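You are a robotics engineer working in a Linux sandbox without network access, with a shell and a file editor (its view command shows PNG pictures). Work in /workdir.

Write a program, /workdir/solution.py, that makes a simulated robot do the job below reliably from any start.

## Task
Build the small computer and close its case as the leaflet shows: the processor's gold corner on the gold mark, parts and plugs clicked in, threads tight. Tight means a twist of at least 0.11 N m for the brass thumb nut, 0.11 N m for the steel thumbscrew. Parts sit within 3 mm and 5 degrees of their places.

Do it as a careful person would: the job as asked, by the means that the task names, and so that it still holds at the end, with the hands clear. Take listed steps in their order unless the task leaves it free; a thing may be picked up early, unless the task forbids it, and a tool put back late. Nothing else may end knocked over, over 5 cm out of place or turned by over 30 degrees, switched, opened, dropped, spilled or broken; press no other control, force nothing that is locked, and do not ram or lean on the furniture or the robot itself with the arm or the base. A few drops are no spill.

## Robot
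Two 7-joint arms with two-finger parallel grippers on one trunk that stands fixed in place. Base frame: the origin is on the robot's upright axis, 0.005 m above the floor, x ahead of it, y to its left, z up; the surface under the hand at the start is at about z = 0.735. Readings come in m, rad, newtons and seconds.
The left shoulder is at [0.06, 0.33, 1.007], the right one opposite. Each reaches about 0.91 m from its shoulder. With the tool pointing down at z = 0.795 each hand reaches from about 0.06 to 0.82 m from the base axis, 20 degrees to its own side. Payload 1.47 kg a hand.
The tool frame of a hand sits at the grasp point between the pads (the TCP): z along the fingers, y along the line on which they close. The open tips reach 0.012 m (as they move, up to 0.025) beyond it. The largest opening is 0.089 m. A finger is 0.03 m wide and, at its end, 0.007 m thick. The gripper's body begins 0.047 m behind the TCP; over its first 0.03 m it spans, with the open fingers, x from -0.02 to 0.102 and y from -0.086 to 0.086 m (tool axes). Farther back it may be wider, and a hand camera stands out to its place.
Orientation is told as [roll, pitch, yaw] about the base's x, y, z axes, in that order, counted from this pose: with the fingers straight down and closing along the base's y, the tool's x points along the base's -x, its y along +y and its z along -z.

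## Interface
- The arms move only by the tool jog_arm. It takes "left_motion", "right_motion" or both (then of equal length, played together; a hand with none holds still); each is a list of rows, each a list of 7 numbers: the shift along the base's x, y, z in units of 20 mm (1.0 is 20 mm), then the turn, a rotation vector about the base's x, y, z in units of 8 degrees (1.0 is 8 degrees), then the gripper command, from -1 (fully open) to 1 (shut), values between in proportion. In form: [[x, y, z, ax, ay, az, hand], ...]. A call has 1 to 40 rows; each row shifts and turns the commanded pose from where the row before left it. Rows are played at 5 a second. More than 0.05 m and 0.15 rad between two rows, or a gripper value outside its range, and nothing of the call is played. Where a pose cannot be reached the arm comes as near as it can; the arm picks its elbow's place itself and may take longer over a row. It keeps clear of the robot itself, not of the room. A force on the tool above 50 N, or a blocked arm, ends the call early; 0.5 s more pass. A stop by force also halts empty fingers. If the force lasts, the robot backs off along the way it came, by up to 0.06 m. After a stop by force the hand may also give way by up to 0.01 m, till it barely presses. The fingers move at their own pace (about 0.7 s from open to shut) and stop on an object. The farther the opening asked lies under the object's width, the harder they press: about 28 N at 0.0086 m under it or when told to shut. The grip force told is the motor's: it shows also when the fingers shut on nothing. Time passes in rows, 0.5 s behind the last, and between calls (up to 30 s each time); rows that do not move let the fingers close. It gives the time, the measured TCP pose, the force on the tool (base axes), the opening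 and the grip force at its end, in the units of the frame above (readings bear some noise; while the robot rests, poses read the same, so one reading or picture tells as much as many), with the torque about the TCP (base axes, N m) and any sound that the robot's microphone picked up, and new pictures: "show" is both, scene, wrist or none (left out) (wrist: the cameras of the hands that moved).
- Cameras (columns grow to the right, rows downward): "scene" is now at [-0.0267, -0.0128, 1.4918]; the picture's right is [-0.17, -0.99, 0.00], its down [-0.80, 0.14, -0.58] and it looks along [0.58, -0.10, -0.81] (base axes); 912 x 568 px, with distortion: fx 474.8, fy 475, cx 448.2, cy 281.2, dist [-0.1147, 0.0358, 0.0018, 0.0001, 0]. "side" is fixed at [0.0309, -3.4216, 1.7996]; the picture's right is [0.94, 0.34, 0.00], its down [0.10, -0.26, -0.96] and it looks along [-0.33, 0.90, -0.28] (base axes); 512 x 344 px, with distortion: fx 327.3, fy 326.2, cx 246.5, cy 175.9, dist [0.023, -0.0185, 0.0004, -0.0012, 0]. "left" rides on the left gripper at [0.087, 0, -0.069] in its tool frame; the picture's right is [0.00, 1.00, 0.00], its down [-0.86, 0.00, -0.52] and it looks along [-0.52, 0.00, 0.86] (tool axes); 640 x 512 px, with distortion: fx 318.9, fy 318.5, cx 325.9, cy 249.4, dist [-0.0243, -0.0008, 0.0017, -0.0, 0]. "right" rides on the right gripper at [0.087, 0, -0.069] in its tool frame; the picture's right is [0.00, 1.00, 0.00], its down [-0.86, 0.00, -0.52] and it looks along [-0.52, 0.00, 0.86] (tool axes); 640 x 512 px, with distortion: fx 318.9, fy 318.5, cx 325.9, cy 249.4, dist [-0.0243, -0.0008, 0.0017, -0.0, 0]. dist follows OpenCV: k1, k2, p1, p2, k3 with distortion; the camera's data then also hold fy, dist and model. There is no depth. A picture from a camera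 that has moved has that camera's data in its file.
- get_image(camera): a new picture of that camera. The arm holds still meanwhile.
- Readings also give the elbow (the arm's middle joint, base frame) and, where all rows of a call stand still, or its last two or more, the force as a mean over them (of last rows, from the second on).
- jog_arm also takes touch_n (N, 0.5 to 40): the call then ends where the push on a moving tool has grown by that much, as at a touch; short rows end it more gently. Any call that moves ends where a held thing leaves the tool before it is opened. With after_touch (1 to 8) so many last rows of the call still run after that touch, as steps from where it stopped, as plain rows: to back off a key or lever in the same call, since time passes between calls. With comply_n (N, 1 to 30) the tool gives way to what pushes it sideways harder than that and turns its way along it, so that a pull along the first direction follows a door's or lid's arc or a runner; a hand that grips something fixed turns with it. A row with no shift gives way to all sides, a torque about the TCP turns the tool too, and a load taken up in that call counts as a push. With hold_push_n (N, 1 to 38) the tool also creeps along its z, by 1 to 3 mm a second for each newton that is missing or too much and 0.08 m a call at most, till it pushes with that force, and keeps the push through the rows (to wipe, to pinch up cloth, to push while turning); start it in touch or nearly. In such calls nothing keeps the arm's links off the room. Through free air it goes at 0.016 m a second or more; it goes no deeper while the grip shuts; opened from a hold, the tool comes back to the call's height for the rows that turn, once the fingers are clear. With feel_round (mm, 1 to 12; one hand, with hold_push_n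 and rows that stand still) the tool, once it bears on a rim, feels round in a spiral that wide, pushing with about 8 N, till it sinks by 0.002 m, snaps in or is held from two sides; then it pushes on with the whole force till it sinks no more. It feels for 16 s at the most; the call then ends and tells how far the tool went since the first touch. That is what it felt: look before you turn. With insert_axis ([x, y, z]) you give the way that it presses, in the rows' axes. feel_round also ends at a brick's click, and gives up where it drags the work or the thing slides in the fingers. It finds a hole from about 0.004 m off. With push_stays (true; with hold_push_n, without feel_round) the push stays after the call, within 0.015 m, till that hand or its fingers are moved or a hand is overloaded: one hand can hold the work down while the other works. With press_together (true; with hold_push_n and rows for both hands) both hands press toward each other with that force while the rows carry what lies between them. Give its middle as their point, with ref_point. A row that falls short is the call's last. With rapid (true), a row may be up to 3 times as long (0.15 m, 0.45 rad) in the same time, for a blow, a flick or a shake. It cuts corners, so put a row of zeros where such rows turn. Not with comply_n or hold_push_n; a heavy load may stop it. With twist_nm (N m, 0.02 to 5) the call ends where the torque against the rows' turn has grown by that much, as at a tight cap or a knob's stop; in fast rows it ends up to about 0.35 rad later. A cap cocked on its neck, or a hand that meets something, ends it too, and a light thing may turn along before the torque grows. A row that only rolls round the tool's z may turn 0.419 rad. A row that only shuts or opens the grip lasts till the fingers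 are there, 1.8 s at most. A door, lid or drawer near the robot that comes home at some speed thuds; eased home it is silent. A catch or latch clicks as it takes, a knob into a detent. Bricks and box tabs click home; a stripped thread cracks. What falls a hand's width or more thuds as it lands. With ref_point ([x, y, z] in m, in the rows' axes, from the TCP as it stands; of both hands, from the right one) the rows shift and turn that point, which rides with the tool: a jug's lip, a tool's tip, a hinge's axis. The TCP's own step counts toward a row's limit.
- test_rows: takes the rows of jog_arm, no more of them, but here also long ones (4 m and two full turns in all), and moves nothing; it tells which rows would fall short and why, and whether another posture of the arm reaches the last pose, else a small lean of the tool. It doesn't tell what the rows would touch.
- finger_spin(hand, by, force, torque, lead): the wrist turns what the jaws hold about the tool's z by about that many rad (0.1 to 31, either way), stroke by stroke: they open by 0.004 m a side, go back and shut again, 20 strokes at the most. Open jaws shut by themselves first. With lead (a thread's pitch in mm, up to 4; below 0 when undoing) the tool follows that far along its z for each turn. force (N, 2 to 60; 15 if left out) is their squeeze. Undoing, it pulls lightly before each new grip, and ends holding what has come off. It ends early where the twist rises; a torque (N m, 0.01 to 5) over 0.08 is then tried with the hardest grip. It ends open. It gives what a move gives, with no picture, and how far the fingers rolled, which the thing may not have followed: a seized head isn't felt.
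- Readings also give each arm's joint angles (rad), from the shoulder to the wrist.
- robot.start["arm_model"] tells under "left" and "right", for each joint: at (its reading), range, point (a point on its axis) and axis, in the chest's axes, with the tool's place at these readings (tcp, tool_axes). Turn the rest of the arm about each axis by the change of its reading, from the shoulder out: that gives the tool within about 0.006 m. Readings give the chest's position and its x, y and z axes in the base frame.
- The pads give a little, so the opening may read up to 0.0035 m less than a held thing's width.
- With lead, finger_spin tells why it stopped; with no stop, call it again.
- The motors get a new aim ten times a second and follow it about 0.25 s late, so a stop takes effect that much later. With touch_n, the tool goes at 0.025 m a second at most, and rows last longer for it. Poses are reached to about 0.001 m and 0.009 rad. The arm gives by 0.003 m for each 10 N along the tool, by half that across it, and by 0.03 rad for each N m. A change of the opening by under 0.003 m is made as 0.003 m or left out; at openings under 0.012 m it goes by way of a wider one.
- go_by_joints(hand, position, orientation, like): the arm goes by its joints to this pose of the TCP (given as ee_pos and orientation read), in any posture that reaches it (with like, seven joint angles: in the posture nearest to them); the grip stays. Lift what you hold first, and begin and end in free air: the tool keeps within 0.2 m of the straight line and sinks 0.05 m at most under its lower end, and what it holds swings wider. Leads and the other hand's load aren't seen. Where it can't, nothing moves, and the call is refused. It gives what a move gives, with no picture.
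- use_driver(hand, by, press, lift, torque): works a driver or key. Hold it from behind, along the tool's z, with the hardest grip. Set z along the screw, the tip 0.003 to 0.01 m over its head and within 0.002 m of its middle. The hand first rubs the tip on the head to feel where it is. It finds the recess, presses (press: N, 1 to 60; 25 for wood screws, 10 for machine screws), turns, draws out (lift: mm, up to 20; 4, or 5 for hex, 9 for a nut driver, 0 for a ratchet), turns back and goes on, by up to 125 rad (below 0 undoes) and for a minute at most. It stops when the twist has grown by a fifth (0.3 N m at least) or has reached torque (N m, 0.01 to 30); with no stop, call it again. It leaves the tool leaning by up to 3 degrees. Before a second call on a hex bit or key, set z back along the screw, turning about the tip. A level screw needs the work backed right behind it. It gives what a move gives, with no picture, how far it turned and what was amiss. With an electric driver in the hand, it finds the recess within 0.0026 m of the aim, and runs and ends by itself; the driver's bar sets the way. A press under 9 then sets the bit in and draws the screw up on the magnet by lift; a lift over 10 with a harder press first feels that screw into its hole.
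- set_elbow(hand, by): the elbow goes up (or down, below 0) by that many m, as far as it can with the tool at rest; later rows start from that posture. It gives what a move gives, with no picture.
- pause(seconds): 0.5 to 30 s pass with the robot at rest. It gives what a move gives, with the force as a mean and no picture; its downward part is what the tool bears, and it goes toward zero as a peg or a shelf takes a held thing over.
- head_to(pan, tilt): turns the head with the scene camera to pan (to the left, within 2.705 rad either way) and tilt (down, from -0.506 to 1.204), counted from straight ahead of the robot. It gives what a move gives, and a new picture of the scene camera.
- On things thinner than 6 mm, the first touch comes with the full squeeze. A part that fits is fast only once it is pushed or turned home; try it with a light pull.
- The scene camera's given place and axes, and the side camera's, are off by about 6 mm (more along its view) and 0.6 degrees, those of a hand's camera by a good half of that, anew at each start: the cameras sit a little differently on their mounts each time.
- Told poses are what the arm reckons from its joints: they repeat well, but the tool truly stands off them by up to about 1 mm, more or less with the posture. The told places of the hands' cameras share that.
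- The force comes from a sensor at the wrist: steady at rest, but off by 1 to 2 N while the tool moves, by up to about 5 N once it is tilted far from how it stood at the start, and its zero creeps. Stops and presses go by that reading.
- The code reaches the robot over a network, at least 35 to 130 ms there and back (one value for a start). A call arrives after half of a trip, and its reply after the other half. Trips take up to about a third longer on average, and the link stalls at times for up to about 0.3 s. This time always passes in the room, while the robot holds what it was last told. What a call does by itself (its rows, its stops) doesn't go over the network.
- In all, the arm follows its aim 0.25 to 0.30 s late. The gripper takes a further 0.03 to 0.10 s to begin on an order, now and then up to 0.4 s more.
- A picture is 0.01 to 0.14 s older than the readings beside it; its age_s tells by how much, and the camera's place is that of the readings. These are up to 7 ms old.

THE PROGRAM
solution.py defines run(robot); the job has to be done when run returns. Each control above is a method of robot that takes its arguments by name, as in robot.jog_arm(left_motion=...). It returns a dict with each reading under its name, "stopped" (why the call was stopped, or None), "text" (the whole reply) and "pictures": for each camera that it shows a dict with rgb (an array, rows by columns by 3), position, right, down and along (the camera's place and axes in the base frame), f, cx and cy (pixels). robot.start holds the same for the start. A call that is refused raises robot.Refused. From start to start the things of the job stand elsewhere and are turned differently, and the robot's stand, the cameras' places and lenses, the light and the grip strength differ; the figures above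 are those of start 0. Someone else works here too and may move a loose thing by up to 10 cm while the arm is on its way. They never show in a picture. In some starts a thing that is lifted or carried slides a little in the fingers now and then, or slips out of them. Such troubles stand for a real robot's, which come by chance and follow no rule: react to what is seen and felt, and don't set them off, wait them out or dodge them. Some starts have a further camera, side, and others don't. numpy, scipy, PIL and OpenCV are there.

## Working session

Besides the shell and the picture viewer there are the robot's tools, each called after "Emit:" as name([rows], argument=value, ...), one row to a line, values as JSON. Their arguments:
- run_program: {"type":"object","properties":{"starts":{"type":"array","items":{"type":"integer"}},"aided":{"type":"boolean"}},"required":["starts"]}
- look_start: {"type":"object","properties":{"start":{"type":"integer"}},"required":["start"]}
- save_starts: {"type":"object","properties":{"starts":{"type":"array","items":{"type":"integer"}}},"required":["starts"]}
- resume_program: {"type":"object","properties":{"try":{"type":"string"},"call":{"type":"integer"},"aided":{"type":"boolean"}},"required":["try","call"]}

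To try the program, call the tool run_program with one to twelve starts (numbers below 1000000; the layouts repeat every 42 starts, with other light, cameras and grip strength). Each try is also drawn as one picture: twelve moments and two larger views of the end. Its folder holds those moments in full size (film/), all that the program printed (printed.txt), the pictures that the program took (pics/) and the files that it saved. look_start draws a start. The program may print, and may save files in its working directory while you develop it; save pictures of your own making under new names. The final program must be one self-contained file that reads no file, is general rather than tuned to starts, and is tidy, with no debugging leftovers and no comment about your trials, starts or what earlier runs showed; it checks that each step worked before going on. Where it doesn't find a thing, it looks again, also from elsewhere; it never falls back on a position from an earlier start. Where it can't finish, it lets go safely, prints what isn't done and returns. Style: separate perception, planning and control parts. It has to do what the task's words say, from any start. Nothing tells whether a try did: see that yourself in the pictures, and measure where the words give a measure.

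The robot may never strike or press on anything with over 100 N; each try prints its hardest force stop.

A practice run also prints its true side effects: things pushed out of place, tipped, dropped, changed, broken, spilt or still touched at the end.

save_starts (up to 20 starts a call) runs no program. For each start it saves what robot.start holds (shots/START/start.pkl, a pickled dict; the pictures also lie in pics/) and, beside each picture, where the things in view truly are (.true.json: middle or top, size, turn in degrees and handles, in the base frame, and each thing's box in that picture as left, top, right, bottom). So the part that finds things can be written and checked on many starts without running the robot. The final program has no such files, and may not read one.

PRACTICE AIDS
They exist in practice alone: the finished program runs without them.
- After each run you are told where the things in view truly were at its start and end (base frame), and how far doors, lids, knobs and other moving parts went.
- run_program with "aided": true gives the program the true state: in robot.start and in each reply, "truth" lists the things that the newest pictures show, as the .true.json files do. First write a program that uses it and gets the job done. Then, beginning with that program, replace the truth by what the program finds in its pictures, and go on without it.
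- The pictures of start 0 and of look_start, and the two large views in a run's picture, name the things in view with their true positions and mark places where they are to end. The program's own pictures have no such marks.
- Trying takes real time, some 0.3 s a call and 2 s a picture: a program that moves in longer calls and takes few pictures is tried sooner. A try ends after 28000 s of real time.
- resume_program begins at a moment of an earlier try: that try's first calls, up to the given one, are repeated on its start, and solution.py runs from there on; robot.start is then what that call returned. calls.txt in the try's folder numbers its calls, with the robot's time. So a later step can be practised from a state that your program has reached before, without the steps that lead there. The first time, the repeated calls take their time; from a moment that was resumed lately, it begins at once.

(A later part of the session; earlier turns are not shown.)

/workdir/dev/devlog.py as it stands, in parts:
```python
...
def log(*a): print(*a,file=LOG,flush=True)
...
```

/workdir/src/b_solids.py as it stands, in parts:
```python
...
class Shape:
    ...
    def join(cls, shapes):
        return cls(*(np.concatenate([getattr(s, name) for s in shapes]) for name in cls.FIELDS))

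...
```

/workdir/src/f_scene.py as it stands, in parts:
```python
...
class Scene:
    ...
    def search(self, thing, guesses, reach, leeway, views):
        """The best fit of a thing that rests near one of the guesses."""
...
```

```bash
cd /workdir && cat dev/l.sh dev/exp.py && dev/l.sh 018 23 1195 1275 200
```

```text
#!/bin/bash
# l.sh run start from to [width]
sed -n "$3,$4p" /workdir/runs/$1_start$2/log.txt | sed 's/  */ /g; s/\[ /[/g; s/ \]/]/g; s/stopped in row [0-9]* ([a-z]* hand)://; s/touch_n/tn/' | cut -c1-${5:-150}
ONLY={8:['proc','cooler','nut'],1:['proc','cooler','nut'],5:['hood','screw'],4:['hood','screw'],9:['hood','screw'],14:['hood','screw']}; ATTEMPTS=3; SKIP=True
def run(robot):
    N=int(os.getcwd().split('start')[-1]); B=Builder(robot); known='/workdir/known/%d.pkl'%N
    if SKIP and os.path.exists(known):
        M,F=pickle.load(open(known,'rb'))
        for h in B.hands: h.mount[:]=M[h.side]
        for t,T in zip(B.scene.things,F): t.T=T
        for h in B.hands: B.park(h)
    else:
        persist(B.survey); pickle.dump(({h.side:h.mount for h in B.hands},[t.T for t in B.scene.things]),open(known,'wb'))
    pickle.dump(({h.side:h.mount for h in B.hands},B.scene.case.T),open('cal.pkl','wb')); pickle.dump([t.T for t in B.scene.things],open('found.pkl','wb'))
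    pickle.dump({k:v for k,v in robot.start.items() if k!='pictures'},open(known.replace('.pkl','_start.pkl'),'wb'))
    log('survey cpu',time.process_time())
    for part in B.scene.parts:
        if N in ONLY and not any(o in part.name for o in ONLY[N]): continue
        TAG[0]=part.name.replace(' ','-'); log('PART',part.name,'cpu %.0f'%time.process_time()); before(B,part,N)
        try: persist(B.install,part)
        except Stuck as x: print('STUCK',part.name); [B.look(h) for h in B.hands]; return
        except Exception as x:
            print('FAILED',part.name,repr(x)[:80]); log('GAVE UP',traceback.format_exc())
            for h in B.hands:
                if h.part:
                    B.look(h)
                    if part.meeting is not None: return
                    try: persist(B.set_aside,h)
                    except Failed: h.let_go(h.width+0.01); h.jog([shift(z=0.05)@h.aim]); part.T=None
    persist(B.stand_clear); log('END cpu',time.process_time())
def before(B,part,N): pass
 #857 t=1556.0 L jog p [492.3 -29.2 798.7] err [1.5 -0.6 5.] F [1.3 -3.9 5.2] w 11.2 
 pressed 7 [1.4 -0.6 4.7] [0.03 0. -0.09] sank 0.2 over floor 6.0 False
 #858 t=1557.4 L jog p [492.5 -29.3 798.6] err [2.7 -2.3 10.] F [0.2 -3.4 13.9] w 11.2 
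 pressed 12 [0.3 -0.1 13.4] [0.08 0.08 -0.17] sank 0.1 over floor 5.9 False
 #859 t=1558.6 L jog p [492.4 -29.1 798.6] err [3.3 -2.9 12.7] F [0.9 -4. 16.2] w 11.2 
 pressed 17 [1. -0.7 15.7] [0.06 0.11 -0.15] sank -0.0 over floor 5.9 False
 #860 t=1560.0 L jog p [492.4 -29.4 798.6] err [4.4 -4.4 17.1] F [-0.5 -2.7 23.4] w 11.2 
 pressed 22 [-0.4 0.6 22.9] [0.1 0.1 -0.18] sank 0.0 over floor 5.9 False
 #861 t=1561.6 L jog p [492.1 -29.1 798.7] err [-0.3 0.3 0.1] F [-0.1 -4.3 0.5] w 11.2 
 #862 t=1567.7 L jog p [493. -29.3 798.5] err [0.1 -0.3 2.5] F [-0.4 -4. 3.1] w 11.2 
 wiggled 1.2 [-0.88 0.57 3.75 -0.04 0.19 0.14] [0. 0.02 -0.05]
 #863 t=1568.8 L jog p [492.7 -29.1 798.8] err [-0.3 0.2 0.3] F [-0.1 -4.4 0.8] w 11.2 
 #864 t=1570.2 L jog p [492.7 -29.2 798.5] err [1.6 -0.6 4.9] F [-0.6 -3.7 7.4] w 11.2 
 pressed 7 [-0.5 -0.4 6.9] [0.04 0.1 -0.07] sank 0.3 over floor 5.8 False
 #865 t=1571.6 L jog p [492.9 -29.3 798.4] err [3.4 -1.5 8.7] F [0.7 -2.8 12.2] w 11.2 
 pressed 12 [0.8 0.5 11.7] [0.07 -0.08 -0.13] sank 0.1 over floor 5.7 False
 #866 t=1573.0 L jog p [492.9 -29.3 798.4] err [4.1 -3.4 12.7] F [0. -3. 17.8] w 11.2 
 pressed 17 [0.1 0.3 17.3] [-0.01 0. -0.25] sank 0.0 over floor 5.7 False
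 #867 t=1574.4 L jog p [492.9 -29.3 798.4] err [5.2 -4.8 16.4] F [0.5 -3.2 21.6] w 11.2 
 pressed 22 [0.6 0.1 21.1] [0.05 0.1 -0.16] sank 0.0 over floor 5.7 False
 #868 t=1576.0 L jog p [492.2 -28.8 798.4] err [-0.7 0.5 0.] F [-0.3 -4.1 0.7] w 11.2 
 FELT power plug [-1.62 0.95 3.66 -0.2 0.14 -0.04]
 #869 t=1577.4 L jog p [492.1 -29.3 798.3] err [1.2 -1. 5.] F [-0.3 -3.8 7.1] w 11.2 
 pressed 7 [-0.2 -0.5 6.6] [0. 0.03 -0.07] sank 0.1 over floor 5.9 False
 #870 t=1578.8 L jog p [492.3 -29.3 798.2] err [2.9 -1.8 9.] F [1.4 -2.8 12.3] w 11.2 
 pressed 12 [1.5 0.5 11.8] [0.06 0.07 -0.1] sank 0.1 over floor 5.8 False
 #871 t=1580.2 L jog p [492.2 -29.2 798.2] err [3.1 -3.7 12.7] F [1.3 -3.9 16.2] w 11.2 
 pressed 17 [1.4 -0.6 15.7] [0.08 0.13 -0.06] sank -0.0 over floor 5.8 False
 #872 t=1581.6 L jog p [492.7 -29.7 797.8] err [4.4 -5.5 16.7] F [1. -4.2 22.3] w 11.2 
 pressed 22 [1.1 -0.9 21.8] [0.07 0.15 -0.2] sank 0.4 over floor 5.4 False
 #873 t=1582.8 L jog p [493.1 -29.5 796.8] err [5.5 -6. 19.2] F [1.8 -4.6 24.8] w 11.2 
 pressed 27 [1.9 -1.3 24.3] [0.08 0.07 -0.32] sank 1.0 over floor 4.4 False
 #874 t=1584.2 L jog p [493.8 -29.9 794.9] err [7.2 -7.6 22.4] F [3.5 -6. 27.8] w 11.2 
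 pressed 32 [3.6 -2.7 27.3] [-0.01 0. -0.16] sank 1.9 over floor 2.5 False
 #875 t=1585.4 L jog p [494. -29.9 793.7] err [6.8 -7.3 23.3] F [1. -4.6 31.] w 11.2 
 pressed 32 [1.1 -1.3 30.5] [0. -0.11 -0.12] sank 1.2 over floor 1.3 False
 #876 t=1586.6 L jog p [494. -30. 793.7] err [6.8 -6.9 23.8] F [-0.1 -2.7 32.5] w 11.2 
 pressed 32 [0. 0.6 32.] [0.02 -0.14 -0.14] sank 0.0 over floor 1.3 False
 #877 t=1588.0 L jog p [494. -30. 793.6] err [7.9 -8.6 27.7] F [-0.8 -3.6 36.9] w 11.2 
 pressed 37 [-0.7 -0.3 36.4] [0.04 -0.47 -0.08] sank 0.1 over floor 1.2 False
 #878 t=1589.4 L jog p [494.1 -29.9 792.4] err [9.9 -9.5 30.9] F [0.3 -2.4 41.1] w 11.2 
 pressed 42 [0.4 0.9 40.6] [0.03 -0.43 -0.18] sank 1.2 over floor -0.0 False
 #879 t=1591.4 L jog p [493.6 -29.9 792.6] err [-0.5 -0. 0.2] F [-0.9 -4.5 1.] w 11.2 
 follow power plug near 0.27 far 0.31 c 0.29 n 186 moved [-1.26 0.19 0.82 -0.12 5.32 0.45]
 #882 t=1593.5 L jog p [493.6 -30.4 794.1] err [-0.5 -0.5 1.7] F [-1. -2. 1.3] w 17.5 
 #883 t=1595.1 L jog {'tn': 7} p [473.9 -29.8 795.4] err [-0.2 1.1 0.] F [2.1 -3.8 0.3] w 17.3 
 #884 t=1598.5 L jog {'tn': 4} p [473.4 -29.8 854.5] err [-0.7 1.1 -0.9] F [0.1 -1.8 -0.6] w 17.5 
 anchor 0.39 1432 [0.27 -0.17 -0.43 0.06 -0.06 -0.13] 0.59 990 [-0.01 0.04 -0.06 -0.02 -0.01 -0.01]
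 swept [([482, 19], 0.21)]
search case (0.44 s0.53 c0.52 n3227 [482. 19.])
 anchor 0.47 1428 [0.08 0.03 -0.28 0.06 0.07 -0.] 0.59 986 [-0.18 0.12 0.02 -0.04 0. -0.02]
 follow power plug near 0.37 far 0.38 c 0.36 n 263 moved [0.92 0.94 -1.09 -1.49 -0.7 -0.56]
 RESULT power plug [1.16 0.41 -1.08 -1.52 -0.63 -0.56]
 #887 t=1604.0 L jog p [473.4 -28.4 875.2] err [-0.4 2.3 -0.5] F [-0.5 -0.3 0.8] w 16.8 
 #888 t=1605.0 L jog p [473.3 -28.8 875.3] err [-0.5 1.9 -0.4] F [-0.4 -0.3 0.6] w 0.0 
 #889 t=1608.6 R go_ p [399.8 -429.8 1130.3] err [-0.2 0.2 0.3] F [0.1 -0.2 0.] w 0.0 
 #890 t=1610.0 L go_ p [485.6 -30. 880.5] err [-0.6 0. 0.1] F [-0.3 -0.2 0.6] w 0.0 
 #891 t=1611.2 L jog p [485.7 -29.6 820.6] err [-0.5 0.4 0.2] F [-0.3 -0.6 0.6] w 0.0 
 #892 t=1613.6 L jog {'tn': 3} p [485.7 -29.9 805.4] err [-0.5 0.1 -0.] F [-0.4 -0.4 0.7] w 0.0 
 top at [0.53 0.16 3.02 -0. -0.23 -0.06]
 #893 t=1615.0 L jog p [484.5 -29.7 804.1] err [-0. -1.2 3.8] F [-1.8 0.2 7.7] w 0.0 
 pressed 7 [-1.5 0.8 7.1] [-0.27 -0.1 -0.07] sank 1.3 over floor 5.7 False
 #894 t=1616.2 L jog p [484.4 -29.7 804.] err [0.8 -1.6 4.2] F [-1.7 0.1 7.8] w 0.0 
 pressed 7 [-1.4 0.7 7.2] [-0.26 -0.09 -0.07] sank 0.1 over floor 5.6 False
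 #895 t=1617.6 L jog p [482.8 -29.2 803.6] err [1.2 -2.3 7.8] F [-3.2 1.2 12.1] w 0.0 
 pressed 12 [-2.9 1.8 11.5] [-0.52 -0.2 -0.13] sank 0.4 over floor 5.2 False
 #896 t=1619.0 L jog p [480.2 -28.5 802.1] err [1.6 -3.6 11.5] F [-5.4 2.2 17.8] w 0.0 
 pressed 17 [-5.1 2.8 17.2] [-0.81 -0.31 -0.22] sank 1.5 over floor 3.7 False
 #897 t=1620.2 L jog p [476.3 -26.9 800.] err [0.7 -3.2 11.1] F [-6.7 3.1 18.9] w 0.0 
 pressed 17 [-6.4 3.7 18.3] [-0.9 -0.35 -0.29] sank 2.1 over floor 1.6 False
 #898 t=1621.6 L jog p [472.5 -25.6 798.5] err [0.4 -3.3 11.] F [-8. 3.9 19.] w 0.0 
 pressed 17 [-7.7 4.5 18.4] [-0.95 -0.42 -0.35] sank 1.5 over floor 0.1 False
 #899 t=1623.0 L jog p [466.4 -21.6 793.7] err [-1.4 -1. 8.1] F [-9.1 4.9 16.1] w 0.0 
 pressed 17 [-8.8 5.5 15.5] [-0.84 -0.44 -0.42] sank 4.8 over floor -4.7 False
 #900 t=1624.4 L jog p [466.3 -21.3 793.2] err [-0.1 0.3 -0.5] F [-0.4 -0.5 0.4] w 0.0 
 #901 t=1626.0 L jog p [465.8 -21.8 823.] err [-0.6 -0.2 -0.7] F [-0.3 -0.5 0.5] w 0.0 
FAILED <run_path>.Failed: the power plug is not fast in its seat
PART power plug cpu 140
 #902 t=1627.0 L jog p [466.2 -21.3 873.6] err [-0.2 0.3 -0.1] F [-0.2 -0.5 0.] w 0.0 
 #903 t=1630.4 L go_ p [399.5 339.8 1129.7] err [-0.5 -0.2 -0.3] F [-0.5 -0.4 0.6] w 0.0 
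 #904 t=1632.5 R go_ p [418.5 -100. 1002.5] err [0. 0.6 0.3] F [0. -0.4 0.1] w 0.0 
```

```bash
cd /workdir && cat src/c1_shapes.py src/c0_gripper.py
```

```text
def spot(x, y, z, diameter, colour=BLACK):
    """A hole or print on a level face."""
    return rod(x, y, (z, z + 0.05), diameter, colour, hard=False)


def case_shape():
    """The open case with its board: x toward the rear wall, y to the left, z up from the bench."""
    frame = (box(235, (-171.4, 172.4), (0, 5), DARK, sharp=False) + box((115, 116.5), (-169, 170), (5, 122), GREY)
             + box((-113, -111), (-168.3, 169.5), (5, 28), GREY) + box((-111, 115), (167.5, 169.5), (5, 28), GREY)
             + box((-111, 115), (-168.3, -166.3), (5, 28), GREY) + box((-10, 115), (-162.8, -82.2), (5, 45.3), STEEL)
             + well(span(98.3, 26), span(28, 61), (46, 74), 1.8, BLACK))
    for x, y in SCREW_PLACES:
        frame += box((96, 115), span(y, 16), (111, 122), GREY) + spot(x, y, 122, 4.6)
    for x, y in BAY_PLACES:
        frame += well(span(x, 8.6), span(y, 71.6), (5, 48), 1.7, ZINC)
    for x in (53.3, -21.2):
        frame += box(span(x, 12), (-81.5, -68.5), (5, 25.4), BLACK, sharp=False)
    for y in (146.5, 106.5):
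        frame += box((106, 115), span(y, 15), (16, 24), GREY)
    board = box((-102, 110), (-61, 164.8), (14.4, BOARD_TOP), BOARD_GREEN) + box(span(-3, 48), span(54, 48), (16, 21.7), WHITE)
    for k, side in itertools.product(range(4), (-1, 1)):
        board += moved(shift_mm(-3, 54) @ turn(Z * k * np.pi / 2), box((20.6, 23.8), span(side * 16.5, 7), (21.7, 24.9), WHITE))
    for x, y in STUD_PLACES:
        board += rod(x, y, (16, 28), 9, STEEL) + rod(x, y, (28, 40.6), 4, STEEL)
    for x in np.linspace(-28, 26, 7):
        board += rod(x, 94, (16, 23.4), 6.1, STEEL)
    for y in (2, -22):
        board += box(span(-3, 138.4), span(y, 6.5), (16, 22), BLACK)
        board += box(span(-70, 8), span(y, 6.4), (22, 33.3), WHITE) + box(span(64, 8), span(y, 6.4), (22, 33.3), WHITE)
    for y, top in (((50, 68), 42.5), ((28, 44), 33.4), ((6, 22), 44.3), ((-32, -2), 29.3)):
        board += box((86, 115), y, (16, top), STEEL)
    board += (well(span(-60, 32.8), span(130, 32.8), (16, 20.3), 1.9, BLACK) + box(span(-60, 22), span(130, 22), (16, 17), STEEL)
              + well(span(-85.8, 3.8), span(77, 20.8), (16, 23.7), 1.6, BLACK)
              + well(span(22, 50.8), span(-49, 9.8), (16, 23.4), 1.7, WHITE) + well(span(-60, 14.6), span(-50, 5.4), (16, 23), 1.5, RED)
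              + well(span(60, 36.4), span(151, 3), (16, 24.3), 2.2, WHITE) + well(span(60, 22.4), span(111, 3), (16, 24.3), 2.2, WHITE))
    return Shape.of(frame, board)


def tray_shape():
    """The tray, from the middle of the processor's stand; its block has holes for nuts and screws."""
    return Shape.of(box(44, (-277, 33), (0, 4), GREY), box(30, (-272, -97), (4, TRAY_TOP), GREY), box(29, 29, (4, 16), GREY),
                    well(span(0, 4), span(-57, 21), (4, 13.5), 2.8, GREY),
                    *(spot(0, y, TRAY_TOP, 9) for y in NUT_HOLES), *(spot(0, y, TRAY_TOP, 4.2) for y in SCREW_HOLES))


def card_rack_shape():
    solids = box(152, (-92, 86), (0, 4), GREY)
    for y in (63, 25):
        solids += box(100, span(y, 8), (4, 9), GREY, sharp=False)
    for y in (-14, -60):
        solids += box((-54, 48), span(y, 8), (4, 13), GREY, sharp=False) + box((-54, -45), span(y, 8), (4, 25), GREY, sharp=False)
    return Shape.of(solids)


def card_shape(colour, port_colour, tab):
    return Shape.of(box((-51.5, 50.6), 1.6, (8.5, 64.3), colour), box(span(-2, tab), 1.6, (0, 8.5), BRASS, sharp=False),
                    box((50.6, 51.6), (-16, 2), (8, 76), STEEL), box((32.6, 50.6), (-13.8, -0.8), (16, 56), port_colour),
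                    box(span(-13.5, 16.2), (-2.3, -0.8), span(38, 16), BLACK))


def fan_shape():
    """The case fan, upright, with the struts of its hub toward +x."""
    face = spot(0, 0, 12.5, 56.6, (40, 65, 100)) + rod(0, 0, (12.5, 12.6), 25.2, WHITE, hard=False)
    for x, y in itertools.product((-25, 25), repeat=2):
        face += spot(x, y, 12.5, 4.1, DARK)
    struts = box(57, 3.4, (12.5, 12.6), WHITE, hard=False) + box(3.4, 57, (12.5, 12.6), WHITE, hard=False)
    return Shape.of(box(25, 60, (0, 60), WHITE), moved(shift_mm(z=30) @ turn(Y * np.pi / 2), face + struts),
                    moved(shift_mm(z=30) @ turn(Y * -np.pi / 2), face))


def hood_shape():
    vents = [spot(x, y, 118.3, 5.3) for x in np.linspace(-64, 44, 13) for y in np.linspace(88, 142, 7)]
    handle = (70, 68, 62)
    return Shape.of(box(236, 346, (0, 118.3), DARK), box(span(-10, 17.4), 109, (140, 151.5), handle),
                    *(box(span(-10, 17.4), span(y, 11), (118.3, 140), handle) for y in (-49, 49)), *vents)


STUD_PLACES, SCREW_PLACES = ((41, 54), (-47, 54)), ((104, 80), (104, -79))
BAY_PLACES = ((-32.2, -123), (-62.2, -123), (-92.2, -123))
BOARD_TOP, TRAY_TOP, NUT_HOLES, SCREW_HOLES = 16, 17, (-117, -162), (-207, -252)

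CASE, TRAY, CARD_RACK, HOOD, FAN = case_shape(), tray_shape(), card_rack_shape(), hood_shape(), fan_shape()
CASE_BULK = Shape.of(box(235, 345, (0, 50), GREY), box((83, 117), 340, (0, 122), GREY), box((-40, 83), (-165, -50), (0, 85), GREY))
BENCH = Shape.of(box((0, 710), (-1247, 0), (-30, 0), BENCH_BLUE))
WALLS = Shape.of(box(4000, (22, 500), (-700, 1500), WHITE), box((720, 1200), 4000, (-700, 1500), WHITE))
TRUNK = Shape.of(box((-100, 200), 940, (700, 745), DARK), box((-160, 0), 150, (700, 1560), DARK))
LEAFLET = Shape.of(moved(turn(Y * 30 * DEG), box((0, 2), 420, (0, 297), WHITE)),
                   *(box((x, 150), 420, (0, 1.7 * x), GREY, sharp=False) for x in (25, 60, 100)))
FLOOR = Shape.of(box(9000, 9000, (-20, 0), (150, 140, 115), sharp=False))
DISK_RACK = Shape.of(box(116, 90, (0, 4), GREY), *(well(span(x, 8), span(0, 71.2), (4, 29.4), 2.7, GREY) for x in (-40, 0, 40)))
PROCESSOR = Shape.of(box(40, 40, (0, 1.9), CARD_GREEN), box(37, 37, (1.9, 4.8), (185, 182, 185)))
COOLER = Shape.of(box(58, 57, (3, 25.5), ZINC), box(58, 58, (25.5, 39.8), BLACK), box(36, 36, (0, 3), ORANGE, sharp=False),
                  box(106, 16, (1.5, 3.2), STEEL), spot(44, 0, 3.2, 5), spot(-44, 0, 3.2, 5), spot(0, 0, 39.8, 22, DARK))
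HEAT_SINK = Shape.of(box(32, 32, (0, 4), COPPER), *(box(32, span(y, 1.4), (4, 19.7), COPPER) for y in np.linspace(-15.3, 15.3, 8)))
NUT = Shape.of(rod(0, 0, (0, 38.6), 8, BRASS), rod(0, 0, (38.6, 48.8), 18, BRASS))
SCREW = Shape.of(rod(0, 0, (0, 8.3), 3.5, NICKEL), rod(0, 0, (8.3, 12), 10.5, NICKEL), rod(0, 0, (12, 22), 18, NICKEL))
CELL = Shape.of(moved(shift_mm(z=10) @ turn(Y * np.pi / 2), rod(0, 0, 3.2, 20, STEEL)))
MEMORY = Shape.of(box(133, 1.4, (0, 31.5), BOARD_GREEN), box(124, 6.8, (8, 34), BLUE))
SOUND_CARD, NETWORK_CARD = card_shape((140, 35, 35), BLACK, 21), card_shape(CARD_GREEN, STEEL, 35)
DISK = Shape.of(box(7, 70, (0, 100), DARK), box(7.1, 60, (27, 95.5), (175, 172, 165), hard=False))
POWER_PLUG = Shape.of(box(50, 9.2, (0, 7.2), BLACK), box(52, 10.6, (7.2, 29.3), DARK), rod(0, 0, (29.3, 37), 6.8, DARK))
DATA_PLUG = Shape.of(box(14, 4.9, (0, 7.2), BLACK), box(15.7, 7.6, (7.2, 29.3), RED), rod(0, 0, (29.3, 34.5), 6, RED))
BLACK, DARK, GREY, STEEL, WHITE = (22, 22, 22), (48, 48, 50), (135, 138, 148), (150, 150, 145), (215, 212, 200)
BOARD_GREEN, CARD_GREEN, RED, BLUE = (25, 70, 38), (30, 100, 50), (175, 35, 32), (35, 65, 150)
BRASS, ORANGE, BENCH_BLUE, ZINC = (175, 130, 45), (180, 100, 40), (125, 170, 205), (105, 108, 105)

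NICKEL, COPPER = (150, 142, 125), (105, 60, 20)
WIDEST = 0.0888
CAMERA_ON_TOOL = facing((-0.517, 0, 0.856), Y, (0.087, 0, -0.069))


def strut(a, b, thickness, width):
    """A link of the gripper between two points (y, z) in mm."""
    a, b = np.array(a), np.array(b)
    link = box(width, np.linalg.norm(b - a) + 0.8 * thickness, thickness, DARK, sharp=False)
    return moved(shift_mm(0, *(a + b) / 2) @ turn(X * np.arctan2(*(b - a)[::-1])), link)


def tip_reach(opening):
    """How far the finger tips stand beyond the TCP: they swing on links 55 mm long."""
    return np.sqrt(0.055 ** 2 - (opening / 2 - 0.009) ** 2) - 0.0299


@functools.lru_cache(200)
def gripper_shape(opening):
    """The hand in its tool frame; the two pads come first."""
    h, t = opening / 2 / MM, tip_reach(opening) / MM
    pivot, knuckle, elbow = (h + 9.5, t - 45), (h + 26, t - 60), (48 + h - h * h / 170, -42 - 0.2 * h - h * h / 125)
    finger = (box(31, (h, h + 6.8), (t - 39, t), DARK, sharp=False)
              + box(17, (h + 6, h + 13), (t - 42, t - 6), DARK, sharp=False)
              + strut(pivot, knuckle, 14, 17) + strut(knuckle, elbow, 12, 14) + strut(pivot, (20, -76), 13, 27))
    body = (box((-24, 31), 102, (-75, -48), WHITE, sharp=False) + box(78, 106, (-150, -75), WHITE, sharp=False)
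            + rod(0, 0, (-250, -150), 90, WHITE, sharp=False))
    camera = box(29, 30, 29, DARK, sharp=False) + box((-70, 0), 14, 14, DARK, sharp=False)
    fingers = [solid for pair in zip(finger, moved(turn(Z * np.pi), finger)) for solid in pair]
    return Shape.of(fingers, body, moved(shift_mm(94, 0, -82) @ turn(Y * -31 * DEG), camera))
```

```bash
cd /workdir && cat dev/views.py; ls runs/018_start23 | head -30; ls runs/018_start23/* | grep -i "power" | head -30
```

```text
# views.py run n1 n2 ... [cols=] [w=]: saved views, upright
exec(open('/workdir/dev/lab.py').read())
o=dict(cols=3,w=420); o.update({a.split('=')[0]:int(a.split('=')[1]) for a in sys.argv if '=' in a}); ims=[]
for a in sys.argv[1:]:
    if 'start' in a: run=a
    elif '=' not in a:
        for f in sorted(glob.glob(f'runs/{run}/v_{int(a):03d}_*' if a.isdigit() else f'runs/{run}/v_*{a}*')):
            v=load_view(f); im=upright(v,cv2.resize(gam(v.rgb[:,:,::-1]),None,fx=o['w']/640,fy=o['w']/640,interpolation=cv2.INTER_AREA)); cv2.putText(im,v.name[:9],(3,14),0,.5,(0,255,255)); ims.append(im)
mont(ims,o['cols'],1)
cal.pkl
calls.txt
f_061_processor.pkl
f_061_processor_holder.pkl
f_073_processor.pkl
f_079_processor.pkl
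f_1031_power-plug.pkl
f_141_cooler.pkl
f_156_cooler.pkl
f_162_cooler.pkl
f_170_rear-thumb-nut.pkl
f_175_rear-thumb-nut.pkl
f_182_rear-thumb-nut.pkl
f_197_rear-thumb-nut.pkl
f_303_rear-thumb-nut.pkl
f_309_front-thumb-nut.pkl
f_314_front-thumb-nut.pkl
f_322_front-thumb-nut.pkl
f_328_front-thumb-nut.pkl
f_336_front-thumb-nut.pkl
f_351_front-thumb-nut.pkl
f_356_front-thumb-nut.pkl
f_365_front-thumb-nut.pkl
f_379_front-thumb-nut.pkl
f_484_front-thumb-nut.pkl
f_488_clock-cell.pkl
f_488_clock-cell_holder.pkl
f_513_clock-cell.pkl
f_519_heat-sink.pkl
f_530_heat-sink.pkl
runs/018_start23/f_1031_power-plug.pkl
runs/018_start23/f_822_power-plug.pkl
runs/018_start23/f_827_power-plug.pkl
runs/018_start23/f_834_power-plug.pkl
runs/018_start23/f_847_power-plug.pkl
runs/018_start23/f_881_power-plug.pkl
runs/018_start23/f_886_power-plug.pkl
runs/018_start23/f_933_power-plug.pkl
runs/018_start23/v_1000_left_power-plug.pkl
runs/018_start23/v_1005_right_power-plug.pkl
runs/018_start23/v_1008_right_power-plug.pkl
runs/018_start23/v_1011_right_power-plug.pkl
runs/018_start23/v_1014_right_power-plug.pkl
runs/018_start23/v_1017_right_power-plug.pkl
runs/018_start23/v_1019_right_power-plug.pkl
runs/018_start23/v_1022_right_power-plug.pkl
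runs/018_start23/v_1025_right_power-plug.pkl
runs/018_start23/v_1031_left_power-plug.pkl
runs/018_start23/v_1037_right_power-plug.pkl
runs/018_start23/v_1042_right_power-plug.pkl
runs/018_start23/v_1047_left_power-plug.pkl
runs/018_start23/v_1049_left_power-plug.pkl
runs/018_start23/v_1051_left_power-plug.pkl
runs/018_start23/v_1053_left_power-plug.pkl
runs/018_start23/v_1056_right_power-plug.pkl
runs/018_start23/v_1058_right_power-plug.pkl
runs/018_start23/v_1060_right_power-plug.pkl
runs/018_start23/v_1062_right_power-plug.pkl
runs/018_start23/v_1065_right_power-plug.pkl
runs/018_start23/v_1067_right_power-plug.pkl
```

```bash
cd /workdir && ls runs/018_start23 | grep "^v_[89].*power" | tr '\n' ' '; python3 dev/views.py 018_start23 880 881 885 886 cols=2 w=640
```

```text
v_822_right_power-plug.pkl v_827_right_power-plug.pkl v_834_left_power-plug.pkl v_846_left_power-plug.pkl v_847_right_power-plug.pkl v_880_left_power-plug.pkl v_881_right_power-plug.pkl v_885_left_power-plug.pkl v_886_right_power-plug.pkl v_905_right_power-plug.pkl v_907_right_power-plug.pkl v_910_left_power-plug.pkl v_912_left_power-plug.pkl v_914_left_power-plug.pkl v_916_left_power-plug.pkl v_919_right_power-plug.pkl v_921_right_power-plug.pkl v_923_right_power-plug.pkl v_925_right_power-plug.pkl v_927_right_power-plug.pkl v_929_right_power-plug.pkl v_933_right_power-plug.pkl v_940_right_power-plug.pkl v_942_right_power-plug.pkl v_946_left_power-plug.pkl v_949_left_power-plug.pkl v_951_left_power-plug.pkl v_953_left_power-plug.pkl v_957_right_power-plug.pkl v_960_right_power-plug.pkl v_962_right_power-plug.pkl v_965_right_power-plug.pkl v_967_right_power-plug.pkl v_970_right_power-plug.pkl v_973_left_power-plug.pkl v_975_left_power-plug.pkl v_979_right_power-plug.pkl v_982_right_power-plug.pkl v_985_right_power-plug.pkl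 v_988_right_power-plug.pkl v_992_left_power-plug.pkl v_995_left_power-plug.pkl v_997_left_power-plug.pkl 
```

View /tmp/m.png

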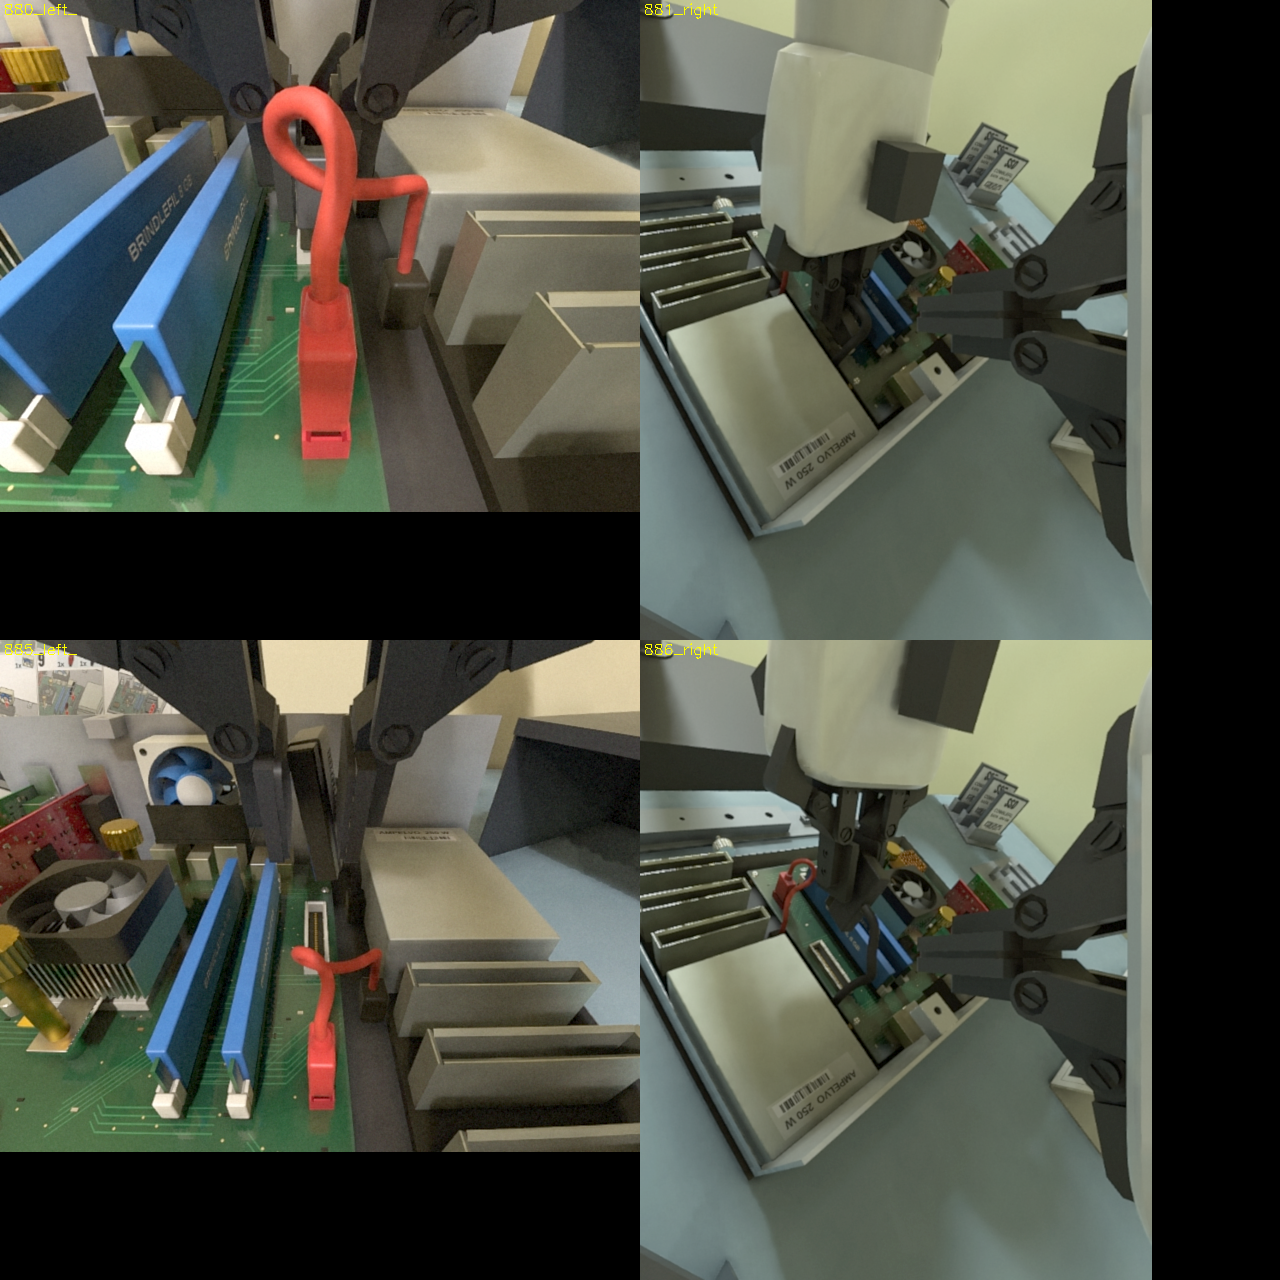

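```bash
cd /workdir && cat > dev/clicks.py <<'E'
import sys,glob,re
name=sys.argv[1]
for f in sorted(glob.glob('/workdir/runs/*/log.txt')):
    L=open(f).read().split('\n'); on=False; rows=[]
    for l in L:
        if l.startswith('PART'): on=name in l
        m=re.search(r'pressed (\d+) \[(.*?)\] \[(.*?)\] sank (\S+) over floor \S+ (\w+)',l)
        if on and m: rows.append('%.0f/%s%s'%(float(m[2].split()[2]),m[4],'*'*(m[5]=='True')))
    if rows: print(f.split('/')[-2],len(rows),' '.join(rows[-7:]))
E
python3 dev/clicks.py 'power plug'; echo; python3 dev/clicks.py 'data plug'; echo; python3 dev/clicks.py 'left memory' | grep 018; echo;  python3 dev/clicks.py 'right memory' | grep 018
```

```text
018_start22 15 21/0.5 5/0.0 12/0.0 17/-0.0 22/0.2 26/0.7 27/2.7*
018_start23 29 7/1.3 7/0.1 12/0.4 17/1.5 18/2.1 18/1.5 16/4.8
018_start24 17 16/0.1 21/0.2 6/0.0 12/0.1 17/0.1 21/0.1 23/3.2*
018_start25 21 21/0.3 6/0.0 12/-0.0 18/0.0 21/0.1 27/0.7 26/3.8*
018_start27 30 17/0.0 21/0.3 7/0.0 11/0.0 17/-0.0 23/0.2 21/2.8*
018_start28 15 21/0.6 6/-0.1 12/-0.0 16/0.1 22/0.0 26/0.4 26/3.2*
018_start30 20 20/0.1 8/-0.1 10/-0.0 17/0.0 21/0.2 27/0.7 28/2.6*
018_start31 15 22/0.0 5/0.0 13/0.0 18/0.1 22/0.2 26/0.6 27/3.2*

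018_start22 4 5/0.4 11/0.9 16/1.1 17/3.0*
018_start23 4 6/0.6 9/1.8 10/0.7 13/2.8*
018_start24 5 3/0.8 11/1.5 12/0.3 13/1.8 14/1.7*
018_start25 4 6/0.9 10/1.3 11/0.2 12/4.0*
018_start27 16 12/0.1 18/0.0 22/0.1 6/-0.0 13/0.1 19/0.0 17/2.5*
018_start28 5 5/0.9 10/0.8 16/1.2 16/-0.0 16/3.9*
018_start30 5 4/1.0 9/1.1 15/1.3 14/1.7 14/1.5*
018_start31 13 11/0.0 18/0.0 21/0.1 7/0.0 11/0.0 17/0.1 18/3.2*

018_start22 12 18/2.6 21/1.0 7/0.0 12/-0.0 17/0.1 22/0.2 21/3.0*
018_start23 14 19/1.7 21/0.7 6/0.0 12/0.0 18/0.0 22/0.1 20/3.3*
018_start24 12 18/2.2 19/1.2 6/0.0 12/0.0 17/0.0 21/0.1 21/4.0*
018_start25 12 18/2.2 20/0.5 6/0.0 13/0.0 16/-0.0 21/0.2 22/4.2*
018_start27 13 18/2.4 21/0.9 6/-0.0 12/0.0 17/0.0 21/0.1 20/3.9*
018_start28 13 18/2.8 20/1.2 7/0.0 12/0.0 18/0.1 22/0.1 20/3.3*
018_start30 13 17/2.8 20/0.6 6/-0.0 13/0.0 16/0.1 22/0.4 21/3.7*
018_start31 12 18/2.8 21/0.7 7/0.0 11/-0.0 17/0.1 22/0.2 20/3.6*

018_start22 12 18/2.5 20/0.7 6/-0.0 12/0.0 18/0.0 20/0.1 21/4.1*
018_start23 15 20/1.5 21/0.0 6/-0.0 12/0.0 18/-0.0 21/0.1 21/3.7*
018_start24 13 19/2.3 19/1.1 7/-0.0 12/-0.0 16/0.0 22/0.5 21/3.1*
018_start25 14 21/1.3 22/0.1 7/0.0 12/0.0 17/-0.0 22/0.4 22/4.1*
018_start27 12 18/2.9 20/0.4 7/0.0 11/0.0 17/0.1 22/0.7 21/3.1*
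018_start28 12 17/2.2 20/1.1 7/0.0 12/0.0 17/0.0 22/0.4 20/3.1*
018_start30 12 18/2.5 20/0.8 6/0.0 12/0.0 17/0.0 21/0.4 21/3.5*
018_start31 13 18/2.9 21/0.4 7/0.0 12/0.0 17/0.0 22/0.7 21/3.6*
```

```bash
cd /workdir && cat dev/fits.py; cat dev/lab.py; python3 dev/fits.py 018_start23 847 881 size=480 cols=2 dots=0
```

```text
# usage: fits.py run n1 n2 ... [size=..] [cols=..] ; overlays of noted fits
exec(open('/workdir/dev/lab.py').read())
def load_fit(run,n):
    d=pickle.load(open(sorted(glob.glob(f'/workdir/runs/{run}/f_{int(n):03d}_*.pkl'))[0],'rb')); S=Scene(parts_in_order())
    for t,T in zip(S.things,d['things']): t.T=T
    p=[p for p in S.things if p.name==d['part']][0]; V=[]
    for k,T in d['views']:
        v=load_view(glob.glob(f'/workdir/runs/{run}/v_{k:03d}_*.pkl')[0]); v.told=T; V.append(v)
    return S,p,V,d
if __name__=='__main__' and sys.argv[0].endswith('fits.py'):
    o=dict(size=300,cols=4,pad=25,dots=1); o.update({a.split('=')[0]:int(a.split('=')[1]) for a in sys.argv if '=' in a}); ims=[]
    for a in sys.argv[1:]:
        if 'start' in a: run=a
        elif '=' not in a:
          for n in ([a] if a.isdigit() else sorted({int(os.path.basename(f).split('_')[1]) for f in glob.glob(f'/workdir/runs/{run}/f_*{a}*.pkl')})):
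            S,p,V,d=load_fit(run,n)
            for v in V:
                px=v.project(p.bounds.at(d['T']).corners()); lo=np.maximum(px.min(0)-o['pad'],0).astype(int); hi=np.minimum(px.max(0)+o['pad'],(640,512)).astype(int)
                ims.append(overlay(v,p.shape.at(d['T']),S.scenery(p),crop=(*lo,*hi),size=o['size'],dots=o['dots']))
    mont(ims,o['cols'],1)
import glob,os,sys,pickle,time
os.makedirs('/tmp/t',exist_ok=True); os.chdir('/tmp/t')
for _f in sorted(glob.glob('/workdir/src/*.py'))+['/workdir/dev/devlog.py']: exec(compile(open(_f).read(),_f,'exec'))
os.chdir('/workdir'); sys.path.insert(0,'/workdir/dev')
from tools import mont
np.set_printoptions(precision=2,suppress=True,linewidth=200,legacy='1.25')
log=print
def load_view(f,mounts=None):
    d=pickle.load(open(f,'rb')); v=View.__new__(View); v.touch=None; v.__dict__.update(d); v.blinds=Shape(*d['blinds']); v.mount=np.eye(4) if mounts is None else mounts[v.side]; v.name=os.path.basename(f)[2:-4]; v.n=int(v.name.split('_')[0]); return v
def load_run(run,mounts=None,pat='*'):
    return sorted((load_view(f,mounts) for f in glob.glob(f'/workdir/runs/{run}/v_{pat}.pkl')),key=lambda v:v.n)
def gam(im,g=0.7): return (255*(im/255.)**g).astype(np.uint8)
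def upright(v,im):
    d=v.T[2,:2] if v.T[2,2]>-0.95 else v.T[0,:2]
    if abs(d[1])>abs(d[0]): return np.ascontiguousarray(im if d[1]<0 else im[::-1,::-1])
    return np.ascontiguousarray(np.rot90(im,1 if d[0]>0 else -1))
def onz(v,uv,z):
    n=cv2.undistortPoints(np.array(uv,float).reshape(-1,1,2),v.K,v.dist).reshape(-1,2); r=np.c_[n,np.ones(len(n))]@v.T[:3,:3].T
    return v.eye+r*((z-v.eye[2])/r[:,2])[:,None]
def overlay(v,S,scenery,scale=3,g=0.7,crop=None,pad=8,size=None,dots=True):
    e=Edges(v,S,scenery,2.5)
    if not len(e.points): crop=crop or (0,0,640,512)
    x0,y0,x1,y1=crop or (*np.maximum(e.pixels.min(0)-pad,0).astype(int),*(e.pixels.max(0)+pad).astype(int))
    if size: scale=size/max(x1-x0,y1-y0)
    im=cv2.resize(gam(v.rgb[y0:y1,x0:x1,::-1],g),None,fx=scale,fy=scale,interpolation=cv2.INTER_CUBIC)
    if len(e.points) and dots:
        pl,st=peaks(e.response(3)); ok=(st*(abs(pl)<0.8)).max(1)>0.4
        for q,o in zip((e.pixels-(x0,y0)+.5)*scale-.5,ok): cv2.circle(im,tuple((q*8).astype(int)),7 if scale>1.5 else 3,(255,255,0) if o else (255,0,255),-1,cv2.LINE_8,3)
    return upright(v,im)
```

View /tmp/m.png

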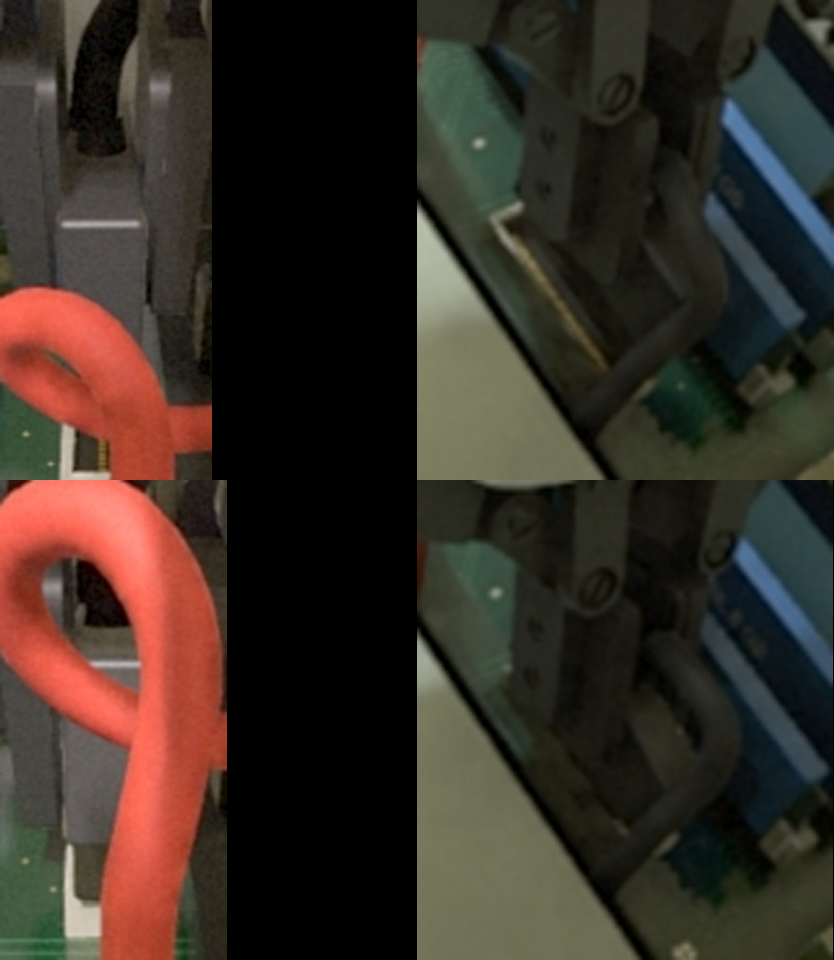

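```bash
cd /workdir && grep -n "PART right thumbscrew" runs/018_start30/log.txt | head -2; awk 'NR>1700 && NR<2080' runs/018_start30/log.txt | grep -v "^ *#" | sed 's/  */ /g; s/\[ /[/g' | awk '!/stroke/ || (++n%9==1)' | tail -42 | cut -c1-170
```

```text
1718:PART right thumbscrew cpu 209
2077:PART right thumbscrew cpu 224
 stroke 22 False turned 1.61 F [-1.3 -2.3 -0.4] M [-0.18 0.04 0.02] [-0.04 -0.05 -0.01]
 anchor 0.82 1098 [0.34 0.04 0.06 -0.05 0.02 0.09]
 follow left thumbscrew near 0.51 far 0.85 c 0.55 n 50 moved [-5.64 -0.61 -5.95 0.02 0.07 0. ]
 RESULT left thumbscrew [-5.68 -0.25 -5.95 0.02 0.06 0. ]
PART right thumbscrew cpu 209
 pick left 16 cost 3.70 width 3.5 open 21.4 [414.6 -211.6 765.2 180. 0. -74.4]
 follow right thumbscrew near 0.51 far 0.51 c 0.76 n 120 moved [-0.09 -0.5 -0.05 -0. -0. 1.3 ]
 follow right thumbscrew near 0.29 far 0.29 c 0.08 n 44 moved [-0.29 -0.53 -0.3 0.08 0.1 0.17]
 hand over 0 cost 3.55 + 0.84 [441.9 257. 896.1 180. 45. 90. ] [441.9 208.7 915. 153.4 37.8 -129.2]
 follow right thumbscrew near 0.69 far 0.70 c 0.75 n 69 moved [-0.58 -0.39 -0.45 -0.08 -0.69 -0.69]
 seat cost 0.80 open 35.9 [613.4 -40.9 889.7 180. 0.1 123.6]
 watch 
 anchor 0.71 152 [0.1 0.77 0.59 0.01 0.15 -0.01] 0.63 167 [-0.26 0.28 0.44 -0. 0.18 -0.1 ]
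 follow right thumbscrew near 0.48 far 0.52 c 0.55 n 112 moved [-0.7 0.29 0.18 0.17 2.34 0. ]
 over seat [0.39 -0.14 15.79 -0.05 2.33 0.25]
 down? [0.06 -0.54 7.99 -0.33 0.16 0.06]
 wiggled 0.6 [-0.42 -0.58 6.3 0.13 -0.19 0.08] [-0.22 0.03 0.01]
 FELT right thumbscrew [-0.25 -0.22 6.31 0.53 -0.36 0.16]
 started [-0.07 -0.23 6.5 1.08 -0.06 -91.57]
 centre by [-0.03 0.77 7.18 0.88 1.76 0.01]
 stroke 7 False turned 1.60 F [-7.5 -0.1 3.6] M [-0.24 0.01 0.01] [-0.07 0.18 0.01]
 stroke 16 False turned 1.60 F [-6.4 -0.5 4.2] M [-0.22 -0.01 0.02] [-0.06 0.16 0. ]
 stroke 25 False turned 1.60 F [-4.1 1.8 1.5] M [-0.21 -0.08 0.02] [0.02 0.19 0.01]
 stroke 34 False turned 1.60 F [-6.8 -0.5 3. ] M [-0.25 0.02 0.02] [0.05 0.19 0.02]
 stroke 43 False turned 1.60 F [-7.7 0. 2.7] M [-0.2 -0.04 0.02] [-0.06 0.13 0.02]
 stroke 52 False turned 1.60 F [-6.9 -0.4 4. ] M [-0.23 0.04 0.03] [-0.03 0.17 0. ]
 anchor 0.37 278 [-0.67 -0.63 -0.76 -0.05 0.23 -0.2 ]
 swept [([504, 32], 0.18)]
search case (0.35 s0.33 c0.75 n235 [505. 32.])
 follow right thumbscrew near 0.50 far 0.65 c 0.74 n 52 moved [2.87 5.85 -0.38 0.87 3.88 0. ]
 RESULT right thumbscrew [-3.84 5.09 -0.35 -2.75 2.86 0. ]
FAILED <run_path>.Failed: the right thumbscrew is not fast in its seat
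PART right thumbscrew cpu 224
```

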